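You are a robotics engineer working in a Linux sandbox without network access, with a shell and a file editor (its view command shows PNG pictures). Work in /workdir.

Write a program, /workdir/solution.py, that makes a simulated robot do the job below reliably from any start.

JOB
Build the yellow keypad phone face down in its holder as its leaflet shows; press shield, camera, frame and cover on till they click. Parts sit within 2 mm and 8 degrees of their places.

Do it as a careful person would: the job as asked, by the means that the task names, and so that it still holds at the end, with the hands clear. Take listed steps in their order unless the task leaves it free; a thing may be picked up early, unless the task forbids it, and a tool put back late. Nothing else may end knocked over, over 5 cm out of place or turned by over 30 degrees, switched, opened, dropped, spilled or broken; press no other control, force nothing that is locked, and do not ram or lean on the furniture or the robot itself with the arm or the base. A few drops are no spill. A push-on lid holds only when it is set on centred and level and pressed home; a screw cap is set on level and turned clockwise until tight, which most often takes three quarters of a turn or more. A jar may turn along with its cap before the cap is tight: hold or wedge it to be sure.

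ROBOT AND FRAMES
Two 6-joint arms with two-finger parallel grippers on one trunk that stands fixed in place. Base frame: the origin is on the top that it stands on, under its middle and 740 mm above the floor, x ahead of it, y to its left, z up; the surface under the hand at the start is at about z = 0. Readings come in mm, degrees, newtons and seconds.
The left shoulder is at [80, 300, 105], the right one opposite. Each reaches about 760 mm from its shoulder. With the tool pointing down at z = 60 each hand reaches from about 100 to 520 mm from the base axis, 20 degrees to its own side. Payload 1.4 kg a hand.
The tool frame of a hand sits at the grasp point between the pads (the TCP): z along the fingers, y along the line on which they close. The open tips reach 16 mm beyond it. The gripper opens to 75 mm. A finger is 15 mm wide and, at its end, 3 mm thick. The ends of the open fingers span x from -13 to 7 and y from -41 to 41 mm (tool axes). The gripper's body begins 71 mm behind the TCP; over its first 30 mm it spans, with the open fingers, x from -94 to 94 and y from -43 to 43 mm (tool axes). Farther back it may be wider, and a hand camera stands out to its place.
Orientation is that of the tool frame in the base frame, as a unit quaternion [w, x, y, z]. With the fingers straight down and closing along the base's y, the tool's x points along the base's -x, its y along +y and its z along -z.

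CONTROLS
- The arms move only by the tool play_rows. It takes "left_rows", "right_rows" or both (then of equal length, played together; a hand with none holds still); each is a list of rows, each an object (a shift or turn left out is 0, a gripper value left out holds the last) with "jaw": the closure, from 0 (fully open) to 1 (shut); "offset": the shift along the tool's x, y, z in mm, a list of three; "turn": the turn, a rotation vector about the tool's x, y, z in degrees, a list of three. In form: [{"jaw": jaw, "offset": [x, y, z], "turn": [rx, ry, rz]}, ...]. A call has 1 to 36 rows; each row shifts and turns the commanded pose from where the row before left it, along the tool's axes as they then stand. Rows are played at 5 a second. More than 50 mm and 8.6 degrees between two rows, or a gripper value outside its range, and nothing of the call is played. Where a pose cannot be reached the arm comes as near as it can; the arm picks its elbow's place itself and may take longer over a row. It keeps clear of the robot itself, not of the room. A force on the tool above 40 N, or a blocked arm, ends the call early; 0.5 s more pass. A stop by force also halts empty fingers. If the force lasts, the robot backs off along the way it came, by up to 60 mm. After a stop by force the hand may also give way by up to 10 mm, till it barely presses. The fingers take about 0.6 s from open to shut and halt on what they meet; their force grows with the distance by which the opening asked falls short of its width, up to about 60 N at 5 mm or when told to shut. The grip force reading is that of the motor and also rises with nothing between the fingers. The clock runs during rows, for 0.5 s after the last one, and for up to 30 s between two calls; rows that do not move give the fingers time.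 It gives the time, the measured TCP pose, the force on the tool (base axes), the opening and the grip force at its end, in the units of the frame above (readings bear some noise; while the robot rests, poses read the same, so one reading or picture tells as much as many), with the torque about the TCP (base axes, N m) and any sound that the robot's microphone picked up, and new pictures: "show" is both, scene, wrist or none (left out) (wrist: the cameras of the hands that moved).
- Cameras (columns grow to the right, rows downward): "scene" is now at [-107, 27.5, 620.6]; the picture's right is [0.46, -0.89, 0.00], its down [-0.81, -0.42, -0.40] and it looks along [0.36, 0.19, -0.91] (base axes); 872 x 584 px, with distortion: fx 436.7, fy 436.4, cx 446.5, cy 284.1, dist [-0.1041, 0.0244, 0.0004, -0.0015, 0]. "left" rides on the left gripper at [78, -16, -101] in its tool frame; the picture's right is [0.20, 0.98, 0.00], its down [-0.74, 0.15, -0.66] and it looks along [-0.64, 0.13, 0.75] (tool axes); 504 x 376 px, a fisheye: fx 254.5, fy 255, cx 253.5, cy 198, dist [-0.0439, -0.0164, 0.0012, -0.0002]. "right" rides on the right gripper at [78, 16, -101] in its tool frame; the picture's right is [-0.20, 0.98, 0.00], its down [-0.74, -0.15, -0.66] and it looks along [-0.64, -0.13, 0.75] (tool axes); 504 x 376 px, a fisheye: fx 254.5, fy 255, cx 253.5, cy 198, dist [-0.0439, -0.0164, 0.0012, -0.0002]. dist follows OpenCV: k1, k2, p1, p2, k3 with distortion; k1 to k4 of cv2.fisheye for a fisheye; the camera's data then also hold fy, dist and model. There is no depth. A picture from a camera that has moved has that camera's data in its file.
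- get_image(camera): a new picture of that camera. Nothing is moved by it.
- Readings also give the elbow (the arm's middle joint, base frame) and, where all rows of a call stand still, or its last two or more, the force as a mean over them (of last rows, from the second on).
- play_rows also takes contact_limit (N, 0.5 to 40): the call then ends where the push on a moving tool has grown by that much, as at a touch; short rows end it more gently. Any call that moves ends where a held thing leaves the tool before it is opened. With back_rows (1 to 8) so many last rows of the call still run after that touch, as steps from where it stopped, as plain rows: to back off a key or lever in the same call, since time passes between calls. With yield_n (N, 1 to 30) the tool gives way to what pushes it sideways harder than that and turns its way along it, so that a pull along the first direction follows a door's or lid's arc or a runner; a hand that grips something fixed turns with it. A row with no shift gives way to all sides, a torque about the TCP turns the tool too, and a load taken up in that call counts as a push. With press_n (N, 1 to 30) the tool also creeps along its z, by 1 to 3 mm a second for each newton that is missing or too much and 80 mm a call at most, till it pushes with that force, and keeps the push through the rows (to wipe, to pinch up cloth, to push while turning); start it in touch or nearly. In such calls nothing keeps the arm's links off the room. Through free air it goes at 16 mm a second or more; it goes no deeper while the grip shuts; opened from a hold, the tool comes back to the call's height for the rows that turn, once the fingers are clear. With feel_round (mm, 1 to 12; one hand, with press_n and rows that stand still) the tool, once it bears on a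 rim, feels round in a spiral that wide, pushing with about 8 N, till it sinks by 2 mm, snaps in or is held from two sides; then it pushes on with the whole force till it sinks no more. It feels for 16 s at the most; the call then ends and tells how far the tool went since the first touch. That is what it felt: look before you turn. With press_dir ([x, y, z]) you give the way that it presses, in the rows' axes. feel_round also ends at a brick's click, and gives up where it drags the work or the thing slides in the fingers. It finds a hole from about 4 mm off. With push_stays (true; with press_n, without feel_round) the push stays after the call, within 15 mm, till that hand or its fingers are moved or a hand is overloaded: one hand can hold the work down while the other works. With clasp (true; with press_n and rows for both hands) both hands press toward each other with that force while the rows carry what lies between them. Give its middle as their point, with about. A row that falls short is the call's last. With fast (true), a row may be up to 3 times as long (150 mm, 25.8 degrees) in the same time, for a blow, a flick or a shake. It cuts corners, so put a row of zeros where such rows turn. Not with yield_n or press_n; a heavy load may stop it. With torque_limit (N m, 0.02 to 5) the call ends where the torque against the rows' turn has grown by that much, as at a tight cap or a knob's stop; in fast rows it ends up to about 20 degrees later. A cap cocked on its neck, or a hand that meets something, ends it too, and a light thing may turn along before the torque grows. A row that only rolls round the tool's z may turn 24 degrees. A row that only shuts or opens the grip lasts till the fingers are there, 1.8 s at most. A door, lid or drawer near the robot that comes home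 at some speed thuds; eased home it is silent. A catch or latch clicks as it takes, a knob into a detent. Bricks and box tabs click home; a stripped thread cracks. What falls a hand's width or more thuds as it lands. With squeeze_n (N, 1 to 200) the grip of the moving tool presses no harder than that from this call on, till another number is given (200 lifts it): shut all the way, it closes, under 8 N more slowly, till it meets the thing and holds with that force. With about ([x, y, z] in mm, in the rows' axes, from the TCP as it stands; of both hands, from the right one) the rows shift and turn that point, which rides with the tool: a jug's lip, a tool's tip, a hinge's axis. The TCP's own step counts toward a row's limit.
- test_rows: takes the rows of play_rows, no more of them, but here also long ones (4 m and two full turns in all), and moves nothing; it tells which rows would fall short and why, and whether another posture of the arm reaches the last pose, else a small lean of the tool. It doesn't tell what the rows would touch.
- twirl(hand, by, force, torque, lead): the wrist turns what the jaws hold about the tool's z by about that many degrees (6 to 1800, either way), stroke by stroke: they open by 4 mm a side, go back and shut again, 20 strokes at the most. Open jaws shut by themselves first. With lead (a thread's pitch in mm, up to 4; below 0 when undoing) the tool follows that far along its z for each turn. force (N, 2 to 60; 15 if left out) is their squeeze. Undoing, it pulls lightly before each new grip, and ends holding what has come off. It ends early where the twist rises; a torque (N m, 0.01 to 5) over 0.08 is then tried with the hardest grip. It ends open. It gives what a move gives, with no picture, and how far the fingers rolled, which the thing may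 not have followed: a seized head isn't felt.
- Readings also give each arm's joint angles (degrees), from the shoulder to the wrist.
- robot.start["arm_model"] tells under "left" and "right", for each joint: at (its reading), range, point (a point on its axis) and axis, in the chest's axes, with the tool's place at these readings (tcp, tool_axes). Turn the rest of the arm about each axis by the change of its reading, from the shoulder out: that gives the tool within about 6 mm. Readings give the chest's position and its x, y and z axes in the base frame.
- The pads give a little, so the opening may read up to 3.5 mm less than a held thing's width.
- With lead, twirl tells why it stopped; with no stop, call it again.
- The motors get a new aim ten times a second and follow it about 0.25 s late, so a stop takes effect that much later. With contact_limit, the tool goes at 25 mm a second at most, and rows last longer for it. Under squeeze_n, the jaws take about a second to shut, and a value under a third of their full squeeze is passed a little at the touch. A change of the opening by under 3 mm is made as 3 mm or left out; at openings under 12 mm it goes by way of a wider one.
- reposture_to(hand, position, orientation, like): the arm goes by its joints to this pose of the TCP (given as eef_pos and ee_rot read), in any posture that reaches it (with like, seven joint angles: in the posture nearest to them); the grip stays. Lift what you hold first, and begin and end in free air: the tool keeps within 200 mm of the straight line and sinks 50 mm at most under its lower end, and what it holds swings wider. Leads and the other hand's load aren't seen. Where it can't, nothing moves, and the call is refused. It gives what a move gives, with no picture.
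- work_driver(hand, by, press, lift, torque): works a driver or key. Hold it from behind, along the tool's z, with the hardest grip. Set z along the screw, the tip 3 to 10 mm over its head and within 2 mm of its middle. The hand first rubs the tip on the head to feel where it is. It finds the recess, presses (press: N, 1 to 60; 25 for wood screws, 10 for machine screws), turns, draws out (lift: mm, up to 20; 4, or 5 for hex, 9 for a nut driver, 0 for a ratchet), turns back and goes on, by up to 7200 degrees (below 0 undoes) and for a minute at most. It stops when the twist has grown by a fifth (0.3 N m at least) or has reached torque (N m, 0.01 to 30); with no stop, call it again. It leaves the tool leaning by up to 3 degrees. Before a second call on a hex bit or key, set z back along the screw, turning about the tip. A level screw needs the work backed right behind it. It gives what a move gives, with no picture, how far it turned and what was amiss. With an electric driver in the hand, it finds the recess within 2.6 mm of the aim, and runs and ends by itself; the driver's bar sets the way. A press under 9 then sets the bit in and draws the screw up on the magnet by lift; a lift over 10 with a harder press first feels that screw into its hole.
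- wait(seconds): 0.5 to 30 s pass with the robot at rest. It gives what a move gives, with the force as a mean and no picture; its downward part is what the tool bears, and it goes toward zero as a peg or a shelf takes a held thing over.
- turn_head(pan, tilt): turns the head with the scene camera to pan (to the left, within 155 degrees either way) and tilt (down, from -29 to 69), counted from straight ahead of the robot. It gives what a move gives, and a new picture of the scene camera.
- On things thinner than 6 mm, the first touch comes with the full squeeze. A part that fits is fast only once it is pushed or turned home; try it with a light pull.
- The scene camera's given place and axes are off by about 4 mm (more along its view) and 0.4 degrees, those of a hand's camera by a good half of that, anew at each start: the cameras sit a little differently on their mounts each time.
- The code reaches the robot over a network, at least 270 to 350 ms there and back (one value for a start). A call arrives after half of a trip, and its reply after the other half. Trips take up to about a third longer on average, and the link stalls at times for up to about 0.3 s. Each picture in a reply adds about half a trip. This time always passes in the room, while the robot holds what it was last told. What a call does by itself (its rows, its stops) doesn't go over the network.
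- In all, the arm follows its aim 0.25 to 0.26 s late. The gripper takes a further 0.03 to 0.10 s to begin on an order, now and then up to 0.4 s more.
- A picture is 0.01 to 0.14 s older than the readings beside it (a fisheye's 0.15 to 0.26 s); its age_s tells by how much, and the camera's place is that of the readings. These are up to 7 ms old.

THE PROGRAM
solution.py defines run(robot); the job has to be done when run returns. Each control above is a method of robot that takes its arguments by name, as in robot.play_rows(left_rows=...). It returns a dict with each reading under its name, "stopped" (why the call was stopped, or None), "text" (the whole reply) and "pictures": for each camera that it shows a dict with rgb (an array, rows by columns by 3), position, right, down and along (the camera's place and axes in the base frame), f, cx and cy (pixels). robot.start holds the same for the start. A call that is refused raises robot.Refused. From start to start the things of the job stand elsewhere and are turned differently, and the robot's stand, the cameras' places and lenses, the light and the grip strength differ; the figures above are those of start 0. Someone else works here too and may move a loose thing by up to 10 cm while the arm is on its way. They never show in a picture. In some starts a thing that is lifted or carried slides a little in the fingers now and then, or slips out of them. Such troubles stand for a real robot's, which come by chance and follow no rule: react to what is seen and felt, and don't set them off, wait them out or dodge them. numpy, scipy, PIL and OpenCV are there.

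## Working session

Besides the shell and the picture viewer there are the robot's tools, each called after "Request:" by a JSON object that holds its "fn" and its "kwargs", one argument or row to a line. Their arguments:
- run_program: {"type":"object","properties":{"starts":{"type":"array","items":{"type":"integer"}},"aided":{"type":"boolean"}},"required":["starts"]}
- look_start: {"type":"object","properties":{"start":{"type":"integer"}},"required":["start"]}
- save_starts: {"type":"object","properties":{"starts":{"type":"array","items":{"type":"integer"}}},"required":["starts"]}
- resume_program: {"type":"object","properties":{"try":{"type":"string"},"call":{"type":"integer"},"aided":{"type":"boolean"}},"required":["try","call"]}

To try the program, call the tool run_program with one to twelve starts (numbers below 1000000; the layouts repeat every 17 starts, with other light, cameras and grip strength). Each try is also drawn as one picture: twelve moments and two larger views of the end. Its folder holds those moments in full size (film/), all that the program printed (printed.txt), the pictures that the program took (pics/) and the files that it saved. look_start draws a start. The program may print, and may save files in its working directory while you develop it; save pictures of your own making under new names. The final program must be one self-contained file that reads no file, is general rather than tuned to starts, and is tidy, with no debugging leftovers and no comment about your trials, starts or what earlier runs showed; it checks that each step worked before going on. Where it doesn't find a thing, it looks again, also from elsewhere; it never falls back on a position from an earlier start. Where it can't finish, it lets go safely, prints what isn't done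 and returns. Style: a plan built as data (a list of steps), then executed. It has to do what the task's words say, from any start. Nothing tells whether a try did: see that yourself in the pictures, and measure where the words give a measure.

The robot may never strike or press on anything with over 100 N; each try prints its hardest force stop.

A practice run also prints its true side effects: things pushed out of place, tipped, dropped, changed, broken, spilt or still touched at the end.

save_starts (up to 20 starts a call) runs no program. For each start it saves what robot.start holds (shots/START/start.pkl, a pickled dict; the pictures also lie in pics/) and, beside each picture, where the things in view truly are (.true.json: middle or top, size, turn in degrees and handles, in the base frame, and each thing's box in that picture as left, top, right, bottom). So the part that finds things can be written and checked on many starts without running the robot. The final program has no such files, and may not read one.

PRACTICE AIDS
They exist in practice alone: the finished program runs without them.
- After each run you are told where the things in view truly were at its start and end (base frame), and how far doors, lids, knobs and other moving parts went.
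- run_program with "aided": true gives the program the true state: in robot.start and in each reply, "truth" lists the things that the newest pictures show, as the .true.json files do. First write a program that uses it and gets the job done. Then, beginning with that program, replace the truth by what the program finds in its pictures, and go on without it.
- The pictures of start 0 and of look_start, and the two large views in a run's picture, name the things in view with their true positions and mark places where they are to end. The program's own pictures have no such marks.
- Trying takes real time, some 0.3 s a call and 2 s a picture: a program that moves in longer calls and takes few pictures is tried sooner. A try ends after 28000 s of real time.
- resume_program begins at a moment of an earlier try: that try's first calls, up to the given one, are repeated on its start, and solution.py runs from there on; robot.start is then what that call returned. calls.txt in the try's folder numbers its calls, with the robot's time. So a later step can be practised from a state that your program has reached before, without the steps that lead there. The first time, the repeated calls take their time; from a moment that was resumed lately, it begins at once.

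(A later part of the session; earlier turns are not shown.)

```bash
cd /workdir/dev; cat src/0_head.py src/a_geom.py src/b_shape.py src/c_vision.py
```

```text
"""Builds the yellow keypad phone face down in its holder, in the order of its leaflet.

Drawn models of the parts are aligned with the cameras' pictures. A Kalman filter holds the poses of all
things together with the errors of the arms' readings, so each look also calibrates the arm that took it.
Lengths are in mm, angles in degrees and forces in N.
"""
import copy
import itertools
from collections import Counter
from dataclasses import dataclass

import cv2
import numpy as np
from scipy.spatial.transform import Rotation
# ---------------------------------------------------------------- geometry


def turn(axis, degrees):
    """Rotation matrix about a named axis or a unit vector."""
    vector = np.eye(3)["xyz".index(axis)] if isinstance(axis, str) else np.asarray(axis, float)
    return cv2.Rodrigues(vector * np.radians(degrees))[0]


def rotvec(rotation):
    """Rotation vector in degrees."""
    return Rotation.from_matrix(rotation).as_rotvec(degrees=True)


def pose(position=(0, 0, 0), rotation=None):
    matrix = np.eye(4)
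    matrix[:3, 3] = position
    if rotation is not None:
        matrix[:3, :3] = rotation
    return matrix


def flat(x, y, z, yaw=0.0):
    """A level pose."""
    return pose((x, y, z), turn("z", yaw))


def raised(place, rise):
    return pose((0, 0, rise)) @ place


def inv(matrix):
    return pose(-matrix[:3, :3].T @ matrix[:3, 3], matrix[:3, :3].T)


def carry(matrix, points):
    return np.asarray(points, float) @ matrix[:3, :3].T + matrix[:3, 3]


def nudge(step):
    """The pose of a small step: shift in mm, then rotation vector in degrees."""
    return pose(step[:3], turn(step[3:], 1.0))


def step_of(matrix):
    return np.r_[matrix[:3, 3], rotvec(matrix[:3, :3])]


def yaw_of(matrix):
    return np.degrees(np.arctan2(matrix[1, 0] - matrix[0, 1], matrix[0, 0] + matrix[1, 1]))


def tilt_of(matrix):
    return np.degrees(np.arccos(np.clip(abs(matrix[2, 2]), 0, 1)))


def wrap(degrees, period=360.0):
    return (degrees + period / 2) % period - period / 2


def upright(axes):
    """The rotation nearest to three rounded axes."""
    left, _, right = np.linalg.svd(np.array(axes, float).T)
    return left @ right


def skew(v):
    return np.array([[0, -v[2], v[1]], [v[2], 0, -v[0]], [-v[1], v[0], 0]])


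def adjoint(matrix):
    """Turns a small step of a pose's frame into the same step of its parent frame."""
    rotation = matrix[:3, :3]
    lever = skew(matrix[:3, 3]) @ rotation * np.pi / 180
    return np.block([[rotation, lever], [np.zeros((3, 3)), rotation]])
# ---------------------------------------------------------------- shapes


def box(x, y, width, length, low, high, colour, radius=0.0):
    """An upright prism over a rectangle, with rounded corners if a radius is given."""
    outline = []
    for quarter, (sx, sy) in enumerate([(1, 1), (-1, 1), (-1, -1), (1, -1)]):
        for angle in np.radians(90 * quarter + np.linspace(0, 90, 5 if radius else 1)):
            outline.append((x + sx * (width / 2 - radius) + radius * np.cos(angle),
                            y + sy * (length / 2 - radius) + radius * np.sin(angle)))
    return [(np.array(outline), low, high, colour)]


def disc(x, y, diameter, low, high, colour):
    angles = np.linspace(0, 2 * np.pi, 14, endpoint=False)
    return [(np.c_[x + diameter / 2 * np.cos(angles), y + diameter / 2 * np.sin(angles)], low, high, colour)]


def ring(outer, inner):
    """The wall between two outlines that have the same number of corners."""
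    (out, low, high, colour), (hole, *_) = outer[0], inner[0]
    return [(np.r_[out, out[:1], hole[:1], hole[::-1]], low, high, colour)]


def guides(x, y, width, length, leg_x, leg_y, thick, low, high, colour):
    """Four corner brackets round a seat."""
    prisms = []
    for sx in (-1, 1):
        for sy in (-1, 1):
            prisms += box(x + sx * (width - leg_x) / 2, y + sy * (length + thick) / 2, leg_x, thick, low, high, colour)
            prisms += box(x + sx * (width + thick) / 2, y + sy * (length - leg_y) / 2, thick, leg_y, low, high, colour)
    return prisms


def moved(prisms, x, y, z, yaw=0.0):
    spin = turn("z", yaw)[:2, :2]
    return [(outline @ spin.T + (x, y), low + z, high + z, colour) for outline, low, high, colour in prisms]


class Shape:
    """Prisms broken into coloured faces, in the order in which a view from above paints them."""

    def __init__(self, prisms, level=None):
        self.level = np.median([high for _, _, high, _ in prisms]) if level is None else level
        floors = sorted({high for outline, _, high, _ in prisms if np.ptp(outline, axis=0).min() > 20})
        faces = []
        for order, (outline, low, high, colour) in enumerate(prisms):
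            top, side = colour[:3], np.multiply(colour[:3], colour[3] if len(colour) > 3 else 0.8)
            faces.append(((high, 1, order), np.c_[outline, np.full(len(outline), high)], top, (0, 0, 1)))
            cuts = [low] + [z for z in floors if low < z < high] + [high] if high > low else []
            for z0, z1 in zip(cuts, cuts[1:]):
                for (ax, ay), (bx, by) in zip(outline.tolist(), np.roll(outline, -1, axis=0).tolist()):
                    corners = [(ax, ay, z0), (bx, by, z0), (bx, by, z1), (ax, ay, z1)]
                    faces.append(((z1, 0, order), corners, side, (by - ay, ax - bx, 0)))
        faces.sort(key=lambda face: face[0])
        self.points = np.concatenate([face[1] for face in faces])
        self.ends = np.cumsum([0] + [len(face[1]) for face in faces])
        self.normals = np.array([face[3] for face in faces], float)
        self.low, self.high = self.points.min(0), self.points.max(0)
        squares = self.normals ** 2 / ((self.normals ** 2).sum(1, keepdims=True) + 1e-9)
        heights = np.add.reduceat(self.points[:, 2], self.ends[:-1]) / np.diff(self.ends)
        self.inks = (np.c_[[face[2] for face in faces], np.full(len(faces), 255)].tolist(),
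                     np.c_[255 * squares[:, :2], 6 * heights].tolist())
# ---------------------------------------------------------------- pictures

OPPONENT = np.array([[0.22, 0.22, 0.22], [0.7, -0.7, 0.0], [0.35, 0.35, -0.7]], np.float32)
FINE = 3        # a model is painted this much finer than it is compared
SOFT = 1.1      # the lens's blur in pixels
CREASE = 0.18    # how much light is lost for each mm that a spot lies under its surroundings
HALO = 4.0      # how far those surroundings reach
RIDGE = 3.0     # how firmly the sides keep their usual brightness
TRUST = 0.1     # neighbouring cells are far from independent witnesses


class Picture:
    """One picture with its lens; `hidden` marks the pixels that show nothing of the table."""

    def __init__(self, data, camera):
        self.camera = camera
        self.rgb = np.asarray(data["rgb"], np.float32)
        self.read = pose(data["position"], upright([data["right"], data["down"], data["along"]]))
        self.focal = np.array([data["f"], data.get("fy", data["f"])])
        self.centre = np.array([data["cx"], data["cy"]])
        self.dist = np.array(data["dist"], float)
        self.fisheye = data["model"] == "fisheye"
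        self.hidden = np.zeros(self.rgb.shape[:2], np.uint8)
        if self.fisheye:
            rows, columns = np.indices(self.hidden.shape)
            self.hidden[np.hypot(columns - self.centre[0], rows - self.centre[1]) > 0.93 * self.focal[0]] = 1

    def project(self, points):
        """Pixels of points given in the camera's frame."""
        k = self.dist
        if self.fisheye:
            radius = np.hypot(points[..., 0], points[..., 1]) + 1e-9
            angle = np.minimum(np.arctan2(radius, points[..., 2]), 1.4)
            a2 = angle * angle
            bent = angle * (1 + a2 * (k[0] + a2 * (k[1] + a2 * (k[2] + a2 * k[3]))))
            return points[..., :2] * (bent / radius)[..., None] * self.focal + self.centre
        depth = np.maximum(points[..., 2], 1.0)
        x, y = np.clip(points[..., 0] / depth, -1.6, 1.6), np.clip(points[..., 1] / depth, -1.6, 1.6)
        r2 = x * x + y * y
        bent = 1 + r2 * (k[0] + r2 * (k[1] + r2 * k[4]))
        return np.stack([x * bent + 2 * k[2] * x * y + k[3] * (r2 + 2 * x * x),
                         y * bent + k[2] * (r2 + 2 * y * y) + 2 * k[3] * x * y], -1) * self.focal + self.centre

    def outline(self, points):
        """The pixels covered by the convex hull of points given in the camera's frame."""
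        hull = cv2.convexHull((points[:, :2] / np.maximum(points[:, 2:], 1.0)).astype(np.float32))[:, 0]
        edge = np.concatenate([np.linspace(a, b, 8, endpoint=False) for a, b in zip(hull, np.roll(hull, -1, 0))])
        pixels = self.project(np.c_[edge, np.ones(len(edge))])
        return cv2.fillPoly(np.zeros_like(self.hidden), [np.round(pixels * 16).astype(np.int32)], 1, shift=4)


@dataclass
class Painting:
    """A model on a sheet; all values are weighted by the share of the cell that it covers."""
    colours: np.ndarray
    cover: np.ndarray
    sides: np.ndarray       # upright faces that look along x and along y
    heights: np.ndarray


class Sheet:
    """A rectangle of a level plane in some thing's frame, on which picture and model are compared."""

    def __init__(self, low, high, level, cell):
        self.cell, self.level = cell, level
        self.size = (np.ceil((np.subtract(high[:2], low[:2])) / cell / 4) * 4).astype(int)
        self.origin = (np.add(high[:2], low[:2]) - (self.size - 1) * cell) / 2

    def points(self, stride, rim=0):
        """The middles of blocks of cells."""
        x, y = ((np.arange(-rim, n // stride + rim) * stride + (stride - 1) / 2) * self.cell + o
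                for n, o in zip(self.size, self.origin))
        return np.stack(np.broadcast_arrays(x[None, :], y[:, None], self.level), -1)

    def sample(self, picture, thing, hidden=None):
        """The picture laid on the sheet and where it is valid; `thing` is in the camera's frame."""
        pixels = picture.project(carry(thing, self.points(4, rim=1))).astype(np.float32)
        pixels = np.ascontiguousarray(cv2.resize(pixels, None, fx=4, fy=4)[4:-4, 4:-4])
        hidden = picture.hidden if hidden is None else picture.hidden | hidden
        image = cv2.remap(picture.rgb, pixels, None, cv2.INTER_LINEAR, borderMode=cv2.BORDER_REPLICATE)
        valid = cv2.remap(1 - hidden, pixels, None, cv2.INTER_NEAREST)
        return image, valid.astype(np.float32)

    def paint(self, shape, eye, place=None):
        """The shape as seen from the eye."""
        place = np.eye(4) if place is None else place
        points = carry(place, shape.points)
        spots = eye[:2] + (points[:, :2] - eye[:2]) * ((eye[2] - self.level) / np.maximum(eye[2] - points[:, 2:], 5))
        spots = np.round((((spots - self.origin) / self.cell + 0.5) * FINE - 0.5) * 16).astype(np.int32)
        facing = np.einsum("ij,ij->i", shape.normals, carry(inv(place), eye) - shape.points[shape.ends[:-1]]) > 0
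        facing &= (np.maximum.reduceat(spots, shape.ends[:-1]) > 0).all(1)
        facing &= (np.minimum.reduceat(spots, shape.ends[:-1]) < self.size * FINE * 16).all(1)
        layers = []
        for inks in shape.inks:
            canvas = np.zeros((self.size[1] * FINE, self.size[0] * FINE, len(inks[0])), np.uint8)
            for face in np.flatnonzero(facing):
                cv2.fillPoly(canvas, [spots[shape.ends[face]:shape.ends[face + 1]]], inks[face], shift=4)
            layers.append(cv2.resize(canvas, tuple(self.size), interpolation=cv2.INTER_AREA).astype(np.float32))
        cover = layers[0][..., 3] / 255
        return Painting(layers[0][..., :3], cover, layers[1][..., :2] / 255, layers[1][..., 2] / 6 - float(inv(place)[2, 3]) * cover)

    def compare(self, picture, thing, hidden, front, back, ceiling=np.inf):
        """The edges of the picture, those of the paintings in its light, and the cells where they count.

        What the painting `back` shows over the ceiling hides the painting `front`.
        """
        image, valid = self.sample(picture, thing, hidden)
        if back:
            valid *= ~grow(back.heights > ceiling, 1)
        distance = np.linalg.norm(carry(thing, (*(self.origin + self.size * self.cell / 2), self.level)))
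        model, bare = dress(front, back, image, valid, self.cell, max(0.5, SOFT * distance / picture.focal[0] / self.cell))
        return contrast(image, valid), contrast(model, valid), grow(front.cover > 0.01, 3) * ~grow(valid < 0.5, 1), valid, bare


def blur(image, sigma):
    return cv2.GaussianBlur(image, (0, 0), sigma, borderType=cv2.BORDER_REPLICATE)


def spread(image, weight, sigma):
    """Local weighted mean of an image."""
    return blur(image * weight[..., None], sigma) / (blur(weight, sigma) + 1e-4)[..., None]


def contrast(image, valid, floor=2.5):
    """Edges of brightness and colour, each scaled to the contrast around it."""
    colours = image @ OPPONENT.T
    band = spread(colours, valid, 0.8) - spread(colours, valid, 3.0)
    energy = blur((band * band).sum(-1) * valid, 3.5) / (blur(valid, 3.5) + 1e-4)
    return band * (valid / np.sqrt(energy + floor * floor))[..., None]


def agreement(one, other):
    """Local correlation of two contrast images."""
    return blur((one * other).sum(-1), 3.0) / np.sqrt(
        blur((one * one).sum(-1), 3.0) * blur((other * other).sum(-1), 3.0) + 1e-2)


def grow(mask, cells):
    kernel = cv2.getStructuringElement(cv2.MORPH_ELLIPSE, (2 * cells + 1, 2 * cells + 1))
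    return cv2.dilate(mask.astype(np.uint8), kernel).astype(bool)


def lit(colours, inside, image):
    """Colours in the light that the picture shows round each cell."""
    shown, painted = (cv2.blur(layer * inside[..., None], (31, 31)) for layer in (image, colours))
    gain = (shown + 0.05 * shown.mean((0, 1)) + 1e-3) / (painted + 0.05 * painted.mean((0, 1)) + 1e-3)
    mean = gain.mean(-1, keepdims=True)
    return colours * np.clip(gain, mean / 1.15, mean * 1.15)


def dress(front, back, image, valid, cell, soft):
    """The painted thing in the picture's light before what is behind it, and what is behind it alone."""
    through = 1 - front.cover
    outside = ~grow(front.cover + (back.cover if back else 0) > 0.01, 3) * valid
    mean = (image * outside[..., None]).sum((0, 1)) / (outside.sum() + 1e-3)
    bare = spread(image - mean, outside, 4.0) + mean
    heights = front.heights + (back.heights * through if back else 0)
    shade = np.exp(-CREASE * np.clip(blur(heights, HALO / cell) - heights, 0, 1.5))[..., None]
    if back:
        clear = (back.cover > 0.99) * ~grow(front.cover > 0.01, 1) * valid
        bare = lit(back.colours * shade, clear, image) + bare * (1 - back.cover[..., None])
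    colours = lit(front.colours * shade, (front.cover > 0.99) * valid, image)
    model = blur(np.minimum(colours + bare * through[..., None], 255), soft)
    shares = np.dstack([front.cover - front.sides.sum(-1), front.sides]) / (front.cover[..., None] + 1e-3)
    brightness = colours.mean(-1, keepdims=True)
    basis = (blur(brightness * shares, soft) * valid[..., None]).reshape(-1, 3)
    ridge = RIDGE * float(brightness.max() + 1) ** 2 * np.eye(3)
    gains = np.linalg.solve(basis.T @ basis + ridge, basis.T @ (image - model).mean(-1).ravel())
    colours *= 1 + (shares @ gains.astype(np.float32))[..., None]
    return blur(np.minimum(colours + bare * through[..., None], 255), soft), blur(np.minimum(bare, 255), soft)


@dataclass
class Fit:
    place: np.ndarray        # the thing's pose in the camera's frame
    information: np.ndarray  # what the picture told about that pose
    match: float             # 1 where picture and model agree fully
    seen: float              # the share of the thing's edges that is in view
    surprise: float = 0.0    # how far it lies from the guess, in standard deviations
    taken: bool = False      # whether the map has accepted it


def fit(picture, shape, guess, doubt, cell, start=None, hidden=None, window=None, backdrop=None, rounds=9):
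    """Aligns a shape with the picture.

    `guess` is its pose in the camera's frame and `doubt` the covariance of that guess in its own frame.
    `backdrop` is the shape and pose of what it lies on.
    """
    low, high = (shape.low, shape.high) if window is None else window
    margin = 10 * cell + 0.8 * max(shape.high[2] - shape.level, min(shape.level - shape.low[2], 8))
    sheet = Sheet(np.subtract(low, margin), np.add(high, margin), shape.level, cell)
    blocks = sheet.points(4).reshape(-1, 3)
    thing, firm = guess if start is None else start, np.linalg.inv(doubt)
    for index in range(rounds):
        eye = inv(thing)[:3, 3]
        if index % 3 == 0:
            front = sheet.paint(shape, eye)
        back = backdrop and sheet.paint(backdrop[0], eye, inv(thing) @ backdrop[1])
        ceiling = backdrop and shape.high[2] + 2 + np.abs((inv(backdrop[1]) @ thing)[2, :2]) @ shape.high[:2]
        seen, drawn, use, valid, bare = sheet.compare(picture, thing, hidden, front, back, ceiling)
        weight = use * (0.03 + np.clip(agreement(seen, drawn), 0, 1) ** 2)
        gy, gx = np.gradient(drawn, axis=(0, 1))
        error = drawn - seen
        sums = np.stack([(a * b).sum(-1) * weight for a, b in
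                         ((gx, gx), (gx, gy), (gy, gy), (gx, error), (gy, error))], -1).astype(np.float32)
        sums = sums.reshape(sheet.size[1] // 4, 4, sheet.size[0] // 4, 4, 5).sum((1, 3)).reshape(-1, 5)
        keep = sums[:, 0] + sums[:, 2] > 1e-4
        sums, spots = sums[keep], blocks[keep]
        motion = np.zeros((len(spots), 3, 6))
        motion[:, :, :3] = np.eye(3)
        motion[:, :, 3:] = np.cross(np.eye(3)[None], spots[:, None]).transpose(0, 2, 1) * np.pi / 180
        slant = (spots - eye)[:, :2] / (spots - eye)[:, 2:]
        flow = (motion[:, :2] - slant[..., None] * motion[:, 2:]) / cell
        information = np.einsum("nia,nij,njb->ab", flow, sums[:, [[0, 1], [1, 2]]], flow, optimize=True) * TRUST
        pull = np.einsum("nia,ni->a", flow, sums[:, 3:]) * TRUST
        step = np.linalg.solve(information + firm, 1.3 * pull - firm @ step_of(inv(guess) @ thing))
        thing = thing @ nudge(step)
        if index >= 3 and np.abs(flow @ step).max(initial=0) < 0.06:
            break
    if backdrop:
        bare = contrast(bare, valid)
        seen, drawn = seen - bare, drawn - bare
    power = (drawn * drawn).sum(-1) * use
    match = (agreement(seen, drawn) * power).sum() / (power.sum() + 1e-3)
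    edges = np.abs(np.gradient(front.colours, axis=(0, 1))).sum((0, 3)).clip(0, 60)
    return Fit(thing, information, float(match), float((valid * edges).sum() / (edges.sum() + 1e-3)))


def search(picture, shape, guess, reach, yaws, cell, hidden=None, count=1):
    """Slides and turns a shape in its own plane round a guess; the best (score, pose) pairs, best first."""
    radius = np.hypot(*np.maximum(-shape.low, shape.high)[:2]) + 6 * cell
    field = Sheet(np.full(2, -reach - radius), np.full(2, reach + radius), shape.level, cell)
    image, valid = field.sample(picture, guess, hidden)
    if not valid.any():
        return []
    seen = contrast(image, valid)
    energy = (seen * seen).sum(-1) + 0.35
    eye = inv(guess)[:3, 3]
    soft = max(0.4, 0.8 * np.linalg.norm(eye) / picture.focal[0] / cell)
    ground = np.median(image[valid > 0], 0)
    found = []
    for yaw in yaws:
        extent = np.minimum(np.abs(carry(flat(0, 0, 0, yaw), shape.points)).max(0) + 5 * cell, radius)
        patch = Sheet(-extent, extent, shape.level, cell)
        front = patch.paint(shape, eye, flat(0, 0, 0, yaw))
        near = grow(front.cover > 0.01, 2).astype(np.float32)
        model = blur((front.colours + ground * (1 - front.cover[..., None])).astype(np.float32), soft)
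        drawn = contrast(model, np.ones_like(near)) * near[..., None]
        power = (drawn * drawn).sum(-1)
        level = np.maximum(cv2.matchTemplate(energy, power / power.sum(), cv2.TM_CCORR), 0.35)
        scores = cv2.matchTemplate(seen, drawn / power.sum(), cv2.TM_CCORR) / np.sqrt(level)
        rows, columns = np.indices(scores.shape)
        x, y = columns * cell + field.origin[0] - patch.origin[0], rows * cell + field.origin[1] - patch.origin[1]
        scores[np.maximum(np.abs(x), np.abs(y)) > reach] = -1
        for _ in range(count):
            best = np.unravel_index(scores.argmax(), scores.shape)
            found.append((float(scores[best]), guess @ flat(x[best], y[best], 0, yaw)))
            scores[np.hypot(x - x[best], y - y[best]) < radius / 2] = -1
    distinct = []
    for score, thing in sorted(found, key=lambda pair: -pair[0]):
        if all(np.linalg.norm(thing[:3, 3] - other[:3, 3]) > radius / 2 for _, other in distinct):
            distinct.append((score, thing))
    return distinct[:count]
```

```bash
cd /workdir/dev; cat src/d_chain.py src/e_things.py src/f_map.py
```

```text
# ---------------------------------------------------------------- kinematics

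# The hand's frame lies between the finger ends: z up the fingers, y along their closing, x away from the camera.
HAND = pose((0, 0, 17.8), np.diag([-1.0, 1.0, -1.0]))


def hand_pose(tips, yaw, pitch=0.0):
    """The hand with its finger ends at a point, turned by yaw and pointing away from the camera by pitch."""
    return pose(tips, turn("z", yaw) @ turn("y", -pitch))


class Chain:
    """Forward and inverse kinematics of one arm."""

    def __init__(self, start, side):
        model = start["arm_model"][side]
        chest = pose(start["chest position"], upright(start["chest axes"]))
        self.joints = [index for index, axis in enumerate(model["axis"]) if any(axis)]
        self.rest = np.array(model["at"])[self.joints]
        self.limits = np.array(model["range"])[self.joints]
        self.points = carry(chest, np.array(model["point"])[self.joints])
        axes = np.array(model["axis"])[self.joints] @ chest[:3, :3].T
        self.axes = axes / np.linalg.norm(axes, axis=1, keepdims=True)
        self.home = chest @ pose(model["tcp"], upright(model["tool_axes"])) @ HAND

    def forward(self, angles):
        """The hand's pose, and each joint's axis and a point on it."""
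        link, axes, points = np.eye(4), [], []
        for axis, point, angle in zip(self.axes, self.points, angles - self.rest):
            axes.append(link[:3, :3] @ axis)
            points.append(carry(link, point))
            spin = turn(axis, angle)
            link = link @ pose(point - spin @ point, spin)
        return link @ self.home, np.array(axes), np.array(points)

    def hand(self, angles):
        return self.forward(angles)[0]

    def jacobian(self, angles, frame=np.eye(4)):
        """The small step, in its own axes, that a frame fixed to the hand takes for a degree of each joint."""
        hand, axes, points = self.forward(angles)
        place = hand @ frame
        shifts = np.cross(axes, place[:3, 3] - points) * np.pi / 180
        return np.vstack([(shifts @ place[:3, :3]).T, (axes @ place[:3, :3]).T])

    def solve(self, goal, angles=None):
        """Joint angles for a pose of the hand whatever their limits, or None."""
        if angles is None:
            bearing = np.degrees(np.arctan2(*(goal[:2, 3] - self.points[0, :2])[::-1]))
            swing = (bearing - yaw_of(self.home)) * self.axes[0, 2]
            roll = wrap(yaw_of(goal) - bearing) * self.axes[-1, 2]
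            angles = self.rest + (swing, 0, 20, -20, 0, roll)
        weights = np.array([1, 1, 1, 3, 3, 3])
        for _ in range(25):
            error = step_of(inv(self.hand(angles)) @ goal) * weights
            if np.abs(error).max() < 0.02:
                return angles
            slope = self.jacobian(angles) * weights[:, None]
            change = np.linalg.solve(slope.T @ slope + 0.02 * np.eye(6), slope.T @ error)
            angles = angles + change * min(1, 25 / np.abs(change).max())
        return None

    def room(self, angles):
        """Degrees left to the nearest end of a joint."""
        return -99.0 if angles is None else np.minimum(angles - self.limits[:, 0], self.limits[:, 1] - angles).min()
# ---------------------------------------------------------------- the things of the job
# Each thing's frame has its origin under its middle, x across the phone and y toward the phone's top.
# A colour is red, green and blue of the top and, if given, how bright the sides are beside it.


def shell_look():
    base, yellow, floor, ridge = (172, 135, 35, 0.85), (202, 160, 42, 0.73), 1.8, 3.8
    inner = box(0, 0, 53.5, 131.3, 0, floor, base, 6.4)
    look = ring(inner, box(0, -31.8, 41.2, 43.1, 0, floor, base, 0.01))
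    look += ring(box(0, 0, 55.9, 134, 0.5, 4.4, yellow, 7.5), inner) + box(0, -64.6, 16.3, 1.3, floor, 5.1, yellow)
    look += box(0, 21.8, 35.7, 44.5, floor, floor, (24, 23, 19)) + box(0, 55.9, 9.3, 1.8, floor, floor, (113, 77, 9))
    for side in (-1, 1):
        for y in (57.3, -60.3):
            look += disc(18.1 * side, y, 4.4, floor, 5.8, yellow)
            if side * y > 0:
                look += disc(18.1 * side, y, 2.8, 6, 8.6, (157, 137, 82))
        for y in (36.2, -42.0):
            look += box(25.5 * side, y, 0.9, 9.9, floor, 5.9, yellow)
    for y, width, length, leg in ((55.8, 16, 8, 2.5), (21.1, 42, 52, 6.0), (-31.8, 45, 47, 6.1)):
        look += guides(0, y, width + 1.3, length + 1.1, leg, leg, 0.7, floor, ridge, yellow)
    return look


def board_look():
    gold, black, top, leg = (215, 190, 85), (17, 28, 19), 1.5, 2.5
    look = box(0, 0, 48.0, 125, 0.6, top, (55, 108, 66, 0.8)) + box(7.0, 33.2, 11.8, 9.6, top, 2.5, (44, 50, 40))
    for x, y, width, length in ((-16.0, 53.0, 8, 8), (0, 53.1, 9, 9), (-16.1, 33.1, 7, 15), (1.9, -52.0, 22, 15), (7.0, 33.1, 26, 18)):
        look += guides(x, y, width + 0.8, length + 0.9, leg, leg, 1.1, top, 2.9, black) + box(x, y, 4.2, 4.3, top, top, gold)
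    look += guides(0, -9.9, 26.4, 15.9, 4.3, 3.9, 1.4, top, 2.8, (169, 198, 156))
    for x in (-7.1, 0):
        for row in (-1, 0, 1):
            look += box(x, -9.9 + 3.0 * row, 2.2, 1.6, top, top, gold)
    for x, y in ((18.0, 56.8), (-18.1, -60.3)):
        look += disc(x, y, 4.3, top, top, gold) + disc(x, y, 3.5, top, top, (121, 126, 87))
    return look


def frame_look():
    grey, deck, rim, top = (74, 76, 74, 0.8), (61, 63, 59, 0.55), 4.9, 9.1
    look = ring(box(0, 0, 56.4, 134, 0.7, rim, grey, 7.9), box(0, -8.9, 50.0, 60.4, 0, rim, grey, 0.01))
    look += box(0, 18.0, 50, 7.8, 4, 5.3, deck) + box(0, -35.2, 50, 7.3, 4, 5.2, deck)
    for edge, way in ((21.4, 1), (-38.3, -1)):
        (outline, *rest), = box(0, 0, 51.7, 129.7, rim, top, grey, 5.6)
        cut = outline[:, 1] * way < 0
        outline[cut] = np.c_[np.sign(outline[cut, 0]) * outline[:, 0].max(), np.full(cut.sum(), edge)]
        look.append((outline, *rest))
    look += guides(0, -8.7, 38.9, 57.5, 7.7, 8.3, 1.1, 5, 7.8, deck)
    for column in (-1, 0, 1):
        look += box(9.6 + 3.5 * column, 21.2, 1.6, 1.0, 5.6, 8.6, (224, 198, 84))
    for column in range(-2, 3):
        look += box(1.9 + 4.0 * column, -51.7, 0.6, 10.1, top, top, (31, 33, 31))
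    return look + disc(-16.2, 53.9, 6.3, top, top, (220, 220, 175)) + disc(0, 53.9, 7.9, top, top, (69, 69, 65))


def cover_look():
    top = 7.3
    look = box(0, 0, 56.0, 134, 0.6, top, (203, 160, 41, 0.78), 8.0)
    for column in range(-2, 3):
        look += box(2.0 + 4.0 * column, -51.8, 0.4, 9.9, top, top, (24, 18, 8))
    return look + disc(-16.1, 53.6, 6.1, top, top, (210, 208, 175)) + disc(0, 53.6, 7.8, top, top, (22, 22, 19))


def keypad_look():
    rubber, dark, top = (211, 208, 198, 0.5), (30, 30, 26), 5.8
    look = box(0, 0, 45.1, 46.9, 2.2, top, rubber) + disc(0, 15.8, 11.7, top, top, dark) + disc(0, 15.7, 6.3, top, top, rubber)
    for column, row in itertools.product((-1, 0, 1), range(4)):
        look += disc(12.6 * column, 5.7 - 7.5 * row, 3.9, top, top, dark)
    return look


def display_look():
    top = 4.1
    return (box(0, 0, 41.9, 51.9, 1.8, top, (159, 157, 152, 0.6))
            + box(0, -17.5, 21.8, 17.4, top, top, (195, 105, 35)) + box(0, -10.9, 15.9, 3.5, top, top, (150, 108, 36)))


def shield_look():
    top = 4.5
    look = box(0, 0, 25.8, 17.7, 3.7, top, (162, 162, 158, 1.2))
    for column, row in itertools.product(range(-2, 3), range(-1, 2)):
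        look += disc(4.0 * column, 4.0 * row, 1.0, top, top, (19, 16, 8))
    return look


def battery_look():
    ink, top = (172, 207, 166), 5.5
    look = box(0, 0, 37.7, 55.8, 1.2, top, (60, 128, 76, 0.55)) + box(0, 25.8, 38, 4.7, top, top, (26, 26, 21))
    for column in (-1, 0, 1):
        look += box(9.5 + 3.6 * column, 27.0, 2.5, 3.5, top, top, (205, 180, 78))
    return look + box(0, 2.2, 16.4, 2.7, top, top, ink) + box(0, -1.8, 29.3, 2.7, top, top, ink)


def sim_look():
    outline, top = np.array([(25, 15), (-25, 15), (-25, -15), (19.3, -15), (25, -9.4)]) / 2, 1.4
    return [(outline, 0, top, (200, 196, 180, 0.83))] + box(-7.7, 0, 7.2, 12.6, top, top, (92, 51, 103))


def earpiece_look():
    top = 3.9
    return box(0, 0, 15.8, 7.7, 0.8, top, (70, 94, 148, 0.7)) + box(0, 0, 9.0, 5.4, top, top + 0.4, (195, 195, 184))


def camera_look():
    top = 4.3
    return box(0, 0, 8.7, 8.8, 0.5, top, (44, 41, 36, 0.9)) + disc(0, 0, 4.5, top, top + 0.3, (44, 50, 76))


def motor_look():
    top = 4.9
    return box(0, 0, 6.4, 14.5, 0.9, top, (150, 60, 46, 0.75)) + box(0, 0, 4.1, 8.7, top, top + 0.4, (185, 181, 167))


def lamp_look():
    top = 3.9
    return box(0, 0, 7.8, 7.8, 0.5, top, (179, 175, 155, 0.8)) + disc(0, 0, 5.1, top, top + 0.3, (189, 166, 60, 1))


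def speaker_look():
    top, ring_top = 4.5, 5.4
    return (box(0, 0, 21.3, 14.4, 1.0, top, (50, 46, 40, 0.8)) + disc(0, 0, 12.4, top, ring_top, (176, 145, 68))
            + disc(0, 0, 6.9, ring_top, ring_top, (77, 72, 58)))


def holder_look():
    steel, bright = (184, 186, 186, 0.26), (193, 193, 193, 0.46)
    outline = 0, 0, 68.1, 146.3
    look = box(*outline, 0, 22, (47, 61, 76, 1)) + box(*outline, 22, 22, steel) + box(0, 71.3, 17.2, 4.7, 22, 22, (130, 48, 42))
    look += guides(0, 0, 59.3, 136.7, 21.2, 20.9, 2.6, 22, 26.2, bright)
    for side in (-1, 1):
        look += box(0, 85.2 * side, 23.2, 21.2, 0, 3.6, steel) + disc(0, 86.1 * side, 8.3, 2, 5.8, bright)
    return look


def housing_rack_look():
    look = box(0, 0, 340, 159.5, 0.3, 6, (172, 153, 120, 0.62))
    for side in (-1, 1):
        look += box(0, 44.0 * side, 330.4, 5.9, 6, 13, (195, 175, 138, 0.6))
    return look


def small_rack_look():
    look = box(0, 0, 135.5, 270, 1.0, 6, (172, 153, 120, 0.59))
    for part in PARTS.values():
        if part.rack == SMALL:
            look += box(*part.slot, part.size[0] * 4 / 5, part.size[1] * 4 / 5, 6, RACK_TOP, (154, 138, 109, 0.6))
    return look


def standing_look(look):
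    """The look of a part that stands on a side along its x, with its top facing -y."""
    top = max(high for _, _, high, _ in look)
    prisms = []
    for outline, low, high, colour in look:
        width, height = np.ptp(outline, axis=0) * (1 if len(outline) == 4 else 0.9)
        middle = np.ptp(look[0][0][:, 1]) / 2
        prisms += box(0, (top - low - high) / 2, width, high - low, middle - height / 2, middle + height / 2, (*colour[:3], 0.9))
    return prisms[::-1]


@dataclass
class Part:
    size: tuple             # width, length and height of what the fingers take hold of
    look: list
    tips: tuple             # least and greatest height of the finger ends over its underside when it is held
    grips: str = "x"        # the axes along which the fingers may close to put it in its seat, best first
    rack: str = None        # the rack that has a slot for it
    slot: tuple = None
    host: str = None        # what it goes into
    seat: tuple = None
    depth: float = 1.6      # how far the guides of the seat stand up round it
    play: float = 0.5       # how far it can shift in its seat
    room: float = 75.0      # the most that the fingers may open round it in its seat
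    proud: float = 0.0      # how high it sits until it has clicked
    same: int = 360         # the least turn after which it is the same again
    squeeze: float = 20.0


RACK_TOP = 13.0
BIG, SMALL = "housing rack", "small rack"
PARTS = {
    "shell": Part((56, 134, 4.8), shell_look(), (0.5, 2.8), "x", BIG, (129.2, 0.3), "holder", (0, 0, 22), 2.5, play=1.0),
    "earpiece": Part((16, 8, 3.7), earpiece_look(), (0.8, 2.2), "x", SMALL, (42.1, -111.8), "shell", (0, 55.9, 1.6), room=23, same=180),
    "keypad": Part((45, 47, 5.3), keypad_look(), (1.8, 3.6), "y", SMALL, (-35.2, -90.1), "shell", (0, -31.9, 0.2), room=56),
    "display": Part((42, 52, 3.6), display_look(), (0.0, 1.9), "x", SMALL, (-35.2, -7.9), "shell", (0, 21.1, 1.6), room=45.5),
    "board": Part((48, 125, 1.3), board_look(), (-1.5, -0.2), "x", BIG, (43, 0.3), "shell", (0, -0.1, 6.15), 2.5),
    "camera": Part((9, 9, 3.6), camera_look(), (0.8, 2.1), "x", SMALL, (42.1, -36.8), "board", (0, 53.2, 1.1), room=15, proud=1.1, same=90),
    "shield": Part((26, 18, 3.6), shield_look(), (0.0, 1.8), "yx", SMALL, (42.1, -76), "board", (7, 33.2, 1.2), proud=1.2, same=180),
    "motor": Part((7, 15, 4.2), motor_look(), (0.8, 2.4), "xy", SMALL, (42.1, 38.5), "board", (-16, 33.1, 1.1), same=180),
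    "lamp": Part((8, 8, 3.5), lamp_look(), (0.6, 1.9), "x", SMALL, (42.1, 0.3), "board", (-16, 53.2, 1.1), room=15, same=90),
    "sim": Part((25, 15, 0.8), sim_look(), (-2.0, -0.6), "yx", SMALL, (42.1, 116.6), "board", (0, -10, 1.1), squeeze=12),
    "speaker": Part((22, 15, 4), speaker_look(), (0.3, 2.2), "yx", SMALL, (42.1, 78.6), "board", (2, -52, 1.1), same=180),
    "frame": Part((56, 134, 5), frame_look(), (0.5, 2.8), "x", BIG, (-43.4, 0.2), "shell", (0, -0.1, 4.3), 2.0, proud=1.0),
    "battery": Part((38, 56, 4.9), battery_look(), (0.3, 2.8), "x", SMALL, (-35.2, 78.6), "frame", (0, -9, 4.9), 3.3),
    "cover": Part((56, 134, 7), cover_look(), (1.0, 4.0), "x", BIG, (-129.4, 0.2), "frame", (0, 0, 5.0), 3.0, proud=1.2),
}
ON_SIDE = {name: name + " on its side" for name in ("earpiece", "camera", "lamp")}
for plain, standing in ON_SIDE.items():
    width, length, height = PARTS[plain].size
    PARTS[standing] = Part((width, height, length), standing_look(PARTS[plain].look), (length / 2 - 1.5, length / 2 + 0.5))
LOOKS = {name: part.look for name, part in PARTS.items()}
LOOKS.update({"holder": holder_look(), BIG: housing_rack_look(), SMALL: small_rack_look()})
FIXTURES = ("holder", BIG, SMALL)

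# A finger's cross-sections: height over its end, near and far edge, inner and outer face.
FINGER_SECTIONS = np.array([(1.8, -6.4, 4.6, 0, 2.6), (4.8, -6.3, 7.5, 0, 3.35), (9.8, -6.2, 12.2, 0.1, 4.3),
                            (17.8, -6.2, 19.6, 0.3, 5.6), (29.8, -6.4, 30, 0.9, 7.8), (43.8, -6.4, 41.5, 1.7, 13.7),
                            (57.8, -6, 52, 2.7, 21), (73.8, -6, 52, 2.7, 27)])
PALM = np.array([(x, y, z) for x in (10, 45) for y in (-52, 52) for z in (70, 125)], float)


def finger_section(height, width, side):
    """The corners of one finger's cross-section, in the hand's frame."""
    near, far, inner, outer = (np.interp(height, FINGER_SECTIONS[:, 0], column) for column in FINGER_SECTIONS.T[1:])
    corners = np.array([(near, inner), (far, inner), (far, outer), (near, outer)]) + (0, width / 2)
    return (corners * (1, side))[::side]


def fingers_look(width):
    return [(finger_section(height + 0.5, width, side), height, height + 1, (42, 42, 43, 1))
            for side in (-1, 1) for height in FINGER_SECTIONS[0, 0] + np.arange(50)]
# ---------------------------------------------------------------- the map


def doubt_of(*sigmas):
    return np.diag(np.array(sigmas, float) ** 2)


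class Map:
    """Where everything is: a tree of frames and the errors of the arms' readings, under one Kalman filter.

    A frame's error is a small step in its own axes. The frame None is the robot's base.
    """

    def __init__(self):
        self.state, self.cov = np.zeros(0), np.zeros((0, 0))
        self.slots, self.parents, self.places, self.arms = {}, {}, {}, {}

    def reserve(self, name, doubt):
        """Gives a name its slot in the state, with errors that depend on nothing else."""
        if name not in self.slots:
            self.slots[name] = slice(len(self.state), len(self.state) + len(doubt))
            self.state, self.cov = np.pad(self.state, (0, len(doubt))), np.pad(self.cov, (0, len(doubt)))
        slot = self.slots[name]
        self.cov[slot], self.cov[:, slot] = 0, 0
        self.cov[slot, slot] = doubt
        return slot

    def put(self, name, parent, place, doubt):
        self.reserve(name, doubt)
        self.parents[name], self.places[name] = parent, place

    def forget(self, name):
        del self.parents[name], self.places[name]

    def children(self, name):
        return [child for child, parent in self.parents.items() if parent == name]

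    def locate(self, name):
        """A frame's pose, and how its error depends on the state."""
        slope = np.zeros((6, len(self.state)))
        if name is None:
            return np.eye(4), slope
        if name in self.arms:
            place, slope[:, self.slots[name]] = self.arms[name].true_pose()
            return place, slope
        outer, slope = self.locate(self.parents[name])
        slope = adjoint(inv(self.places[name])) @ slope
        slope[:, self.slots[name]] += np.eye(6)
        return outer @ self.places[name], slope

    def between(self, outer, name):
        (origin, outer_slope), (place, slope) = self.locate(outer), self.locate(name)
        place = inv(origin) @ place
        return place, slope - adjoint(inv(place)) @ outer_slope

    def pose(self, name, outer=None):
        return self.between(outer, name)[0]

    def hand_to(self, name, parent):
        """From now on the frame rides with another parent."""
        place, slope = self.between(parent, name)
        change = np.eye(len(self.state))
        change[self.slots[name]] = slope
        self.cov = change @ self.cov @ change.T
        self.parents[name], self.places[name] = parent, place

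    def loosen(self, name, doubt):
        self.cov[self.slots[name], self.slots[name]] += doubt

    def fade(self, indices, share, doubt):
        """Some errors are partly drawn anew."""
        self.state[indices] *= share
        self.cov[indices] *= share
        self.cov[:, indices] *= share
        self.cov[indices, indices] += (1 - share * share) * doubt

    def learn(self, slope, doubt, step, information):
        """Takes in a finding: something with this slope and doubt was corrected by `step` on that information."""
        gain = self.cov @ slope.T @ np.linalg.inv(doubt)
        self.cov = self.cov - gain @ (doubt - np.linalg.inv(np.linalg.inv(doubt) + information)) @ gain.T
        self.cov = (self.cov + self.cov.T) / 2
        self.state += gain @ step
        for name in self.places:
            self.places[name] = self.places[name] @ nudge(self.state[self.slots[name]])
            self.state[self.slots[name]] = 0

    def measure(self, outer, name, place, sigmas):
        """Takes in that a frame has this pose in another, within so much on each axis."""
        guess, slope = self.between(outer, name)
        doubt = slope @ self.cov @ slope.T + 1e-6 * np.eye(6)
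        information = np.linalg.inv(doubt_of(*sigmas))
        step = np.linalg.solve(np.linalg.inv(doubt) + information, information @ step_of(inv(guess) @ place))
        self.learn(slope, doubt, step, information)
```

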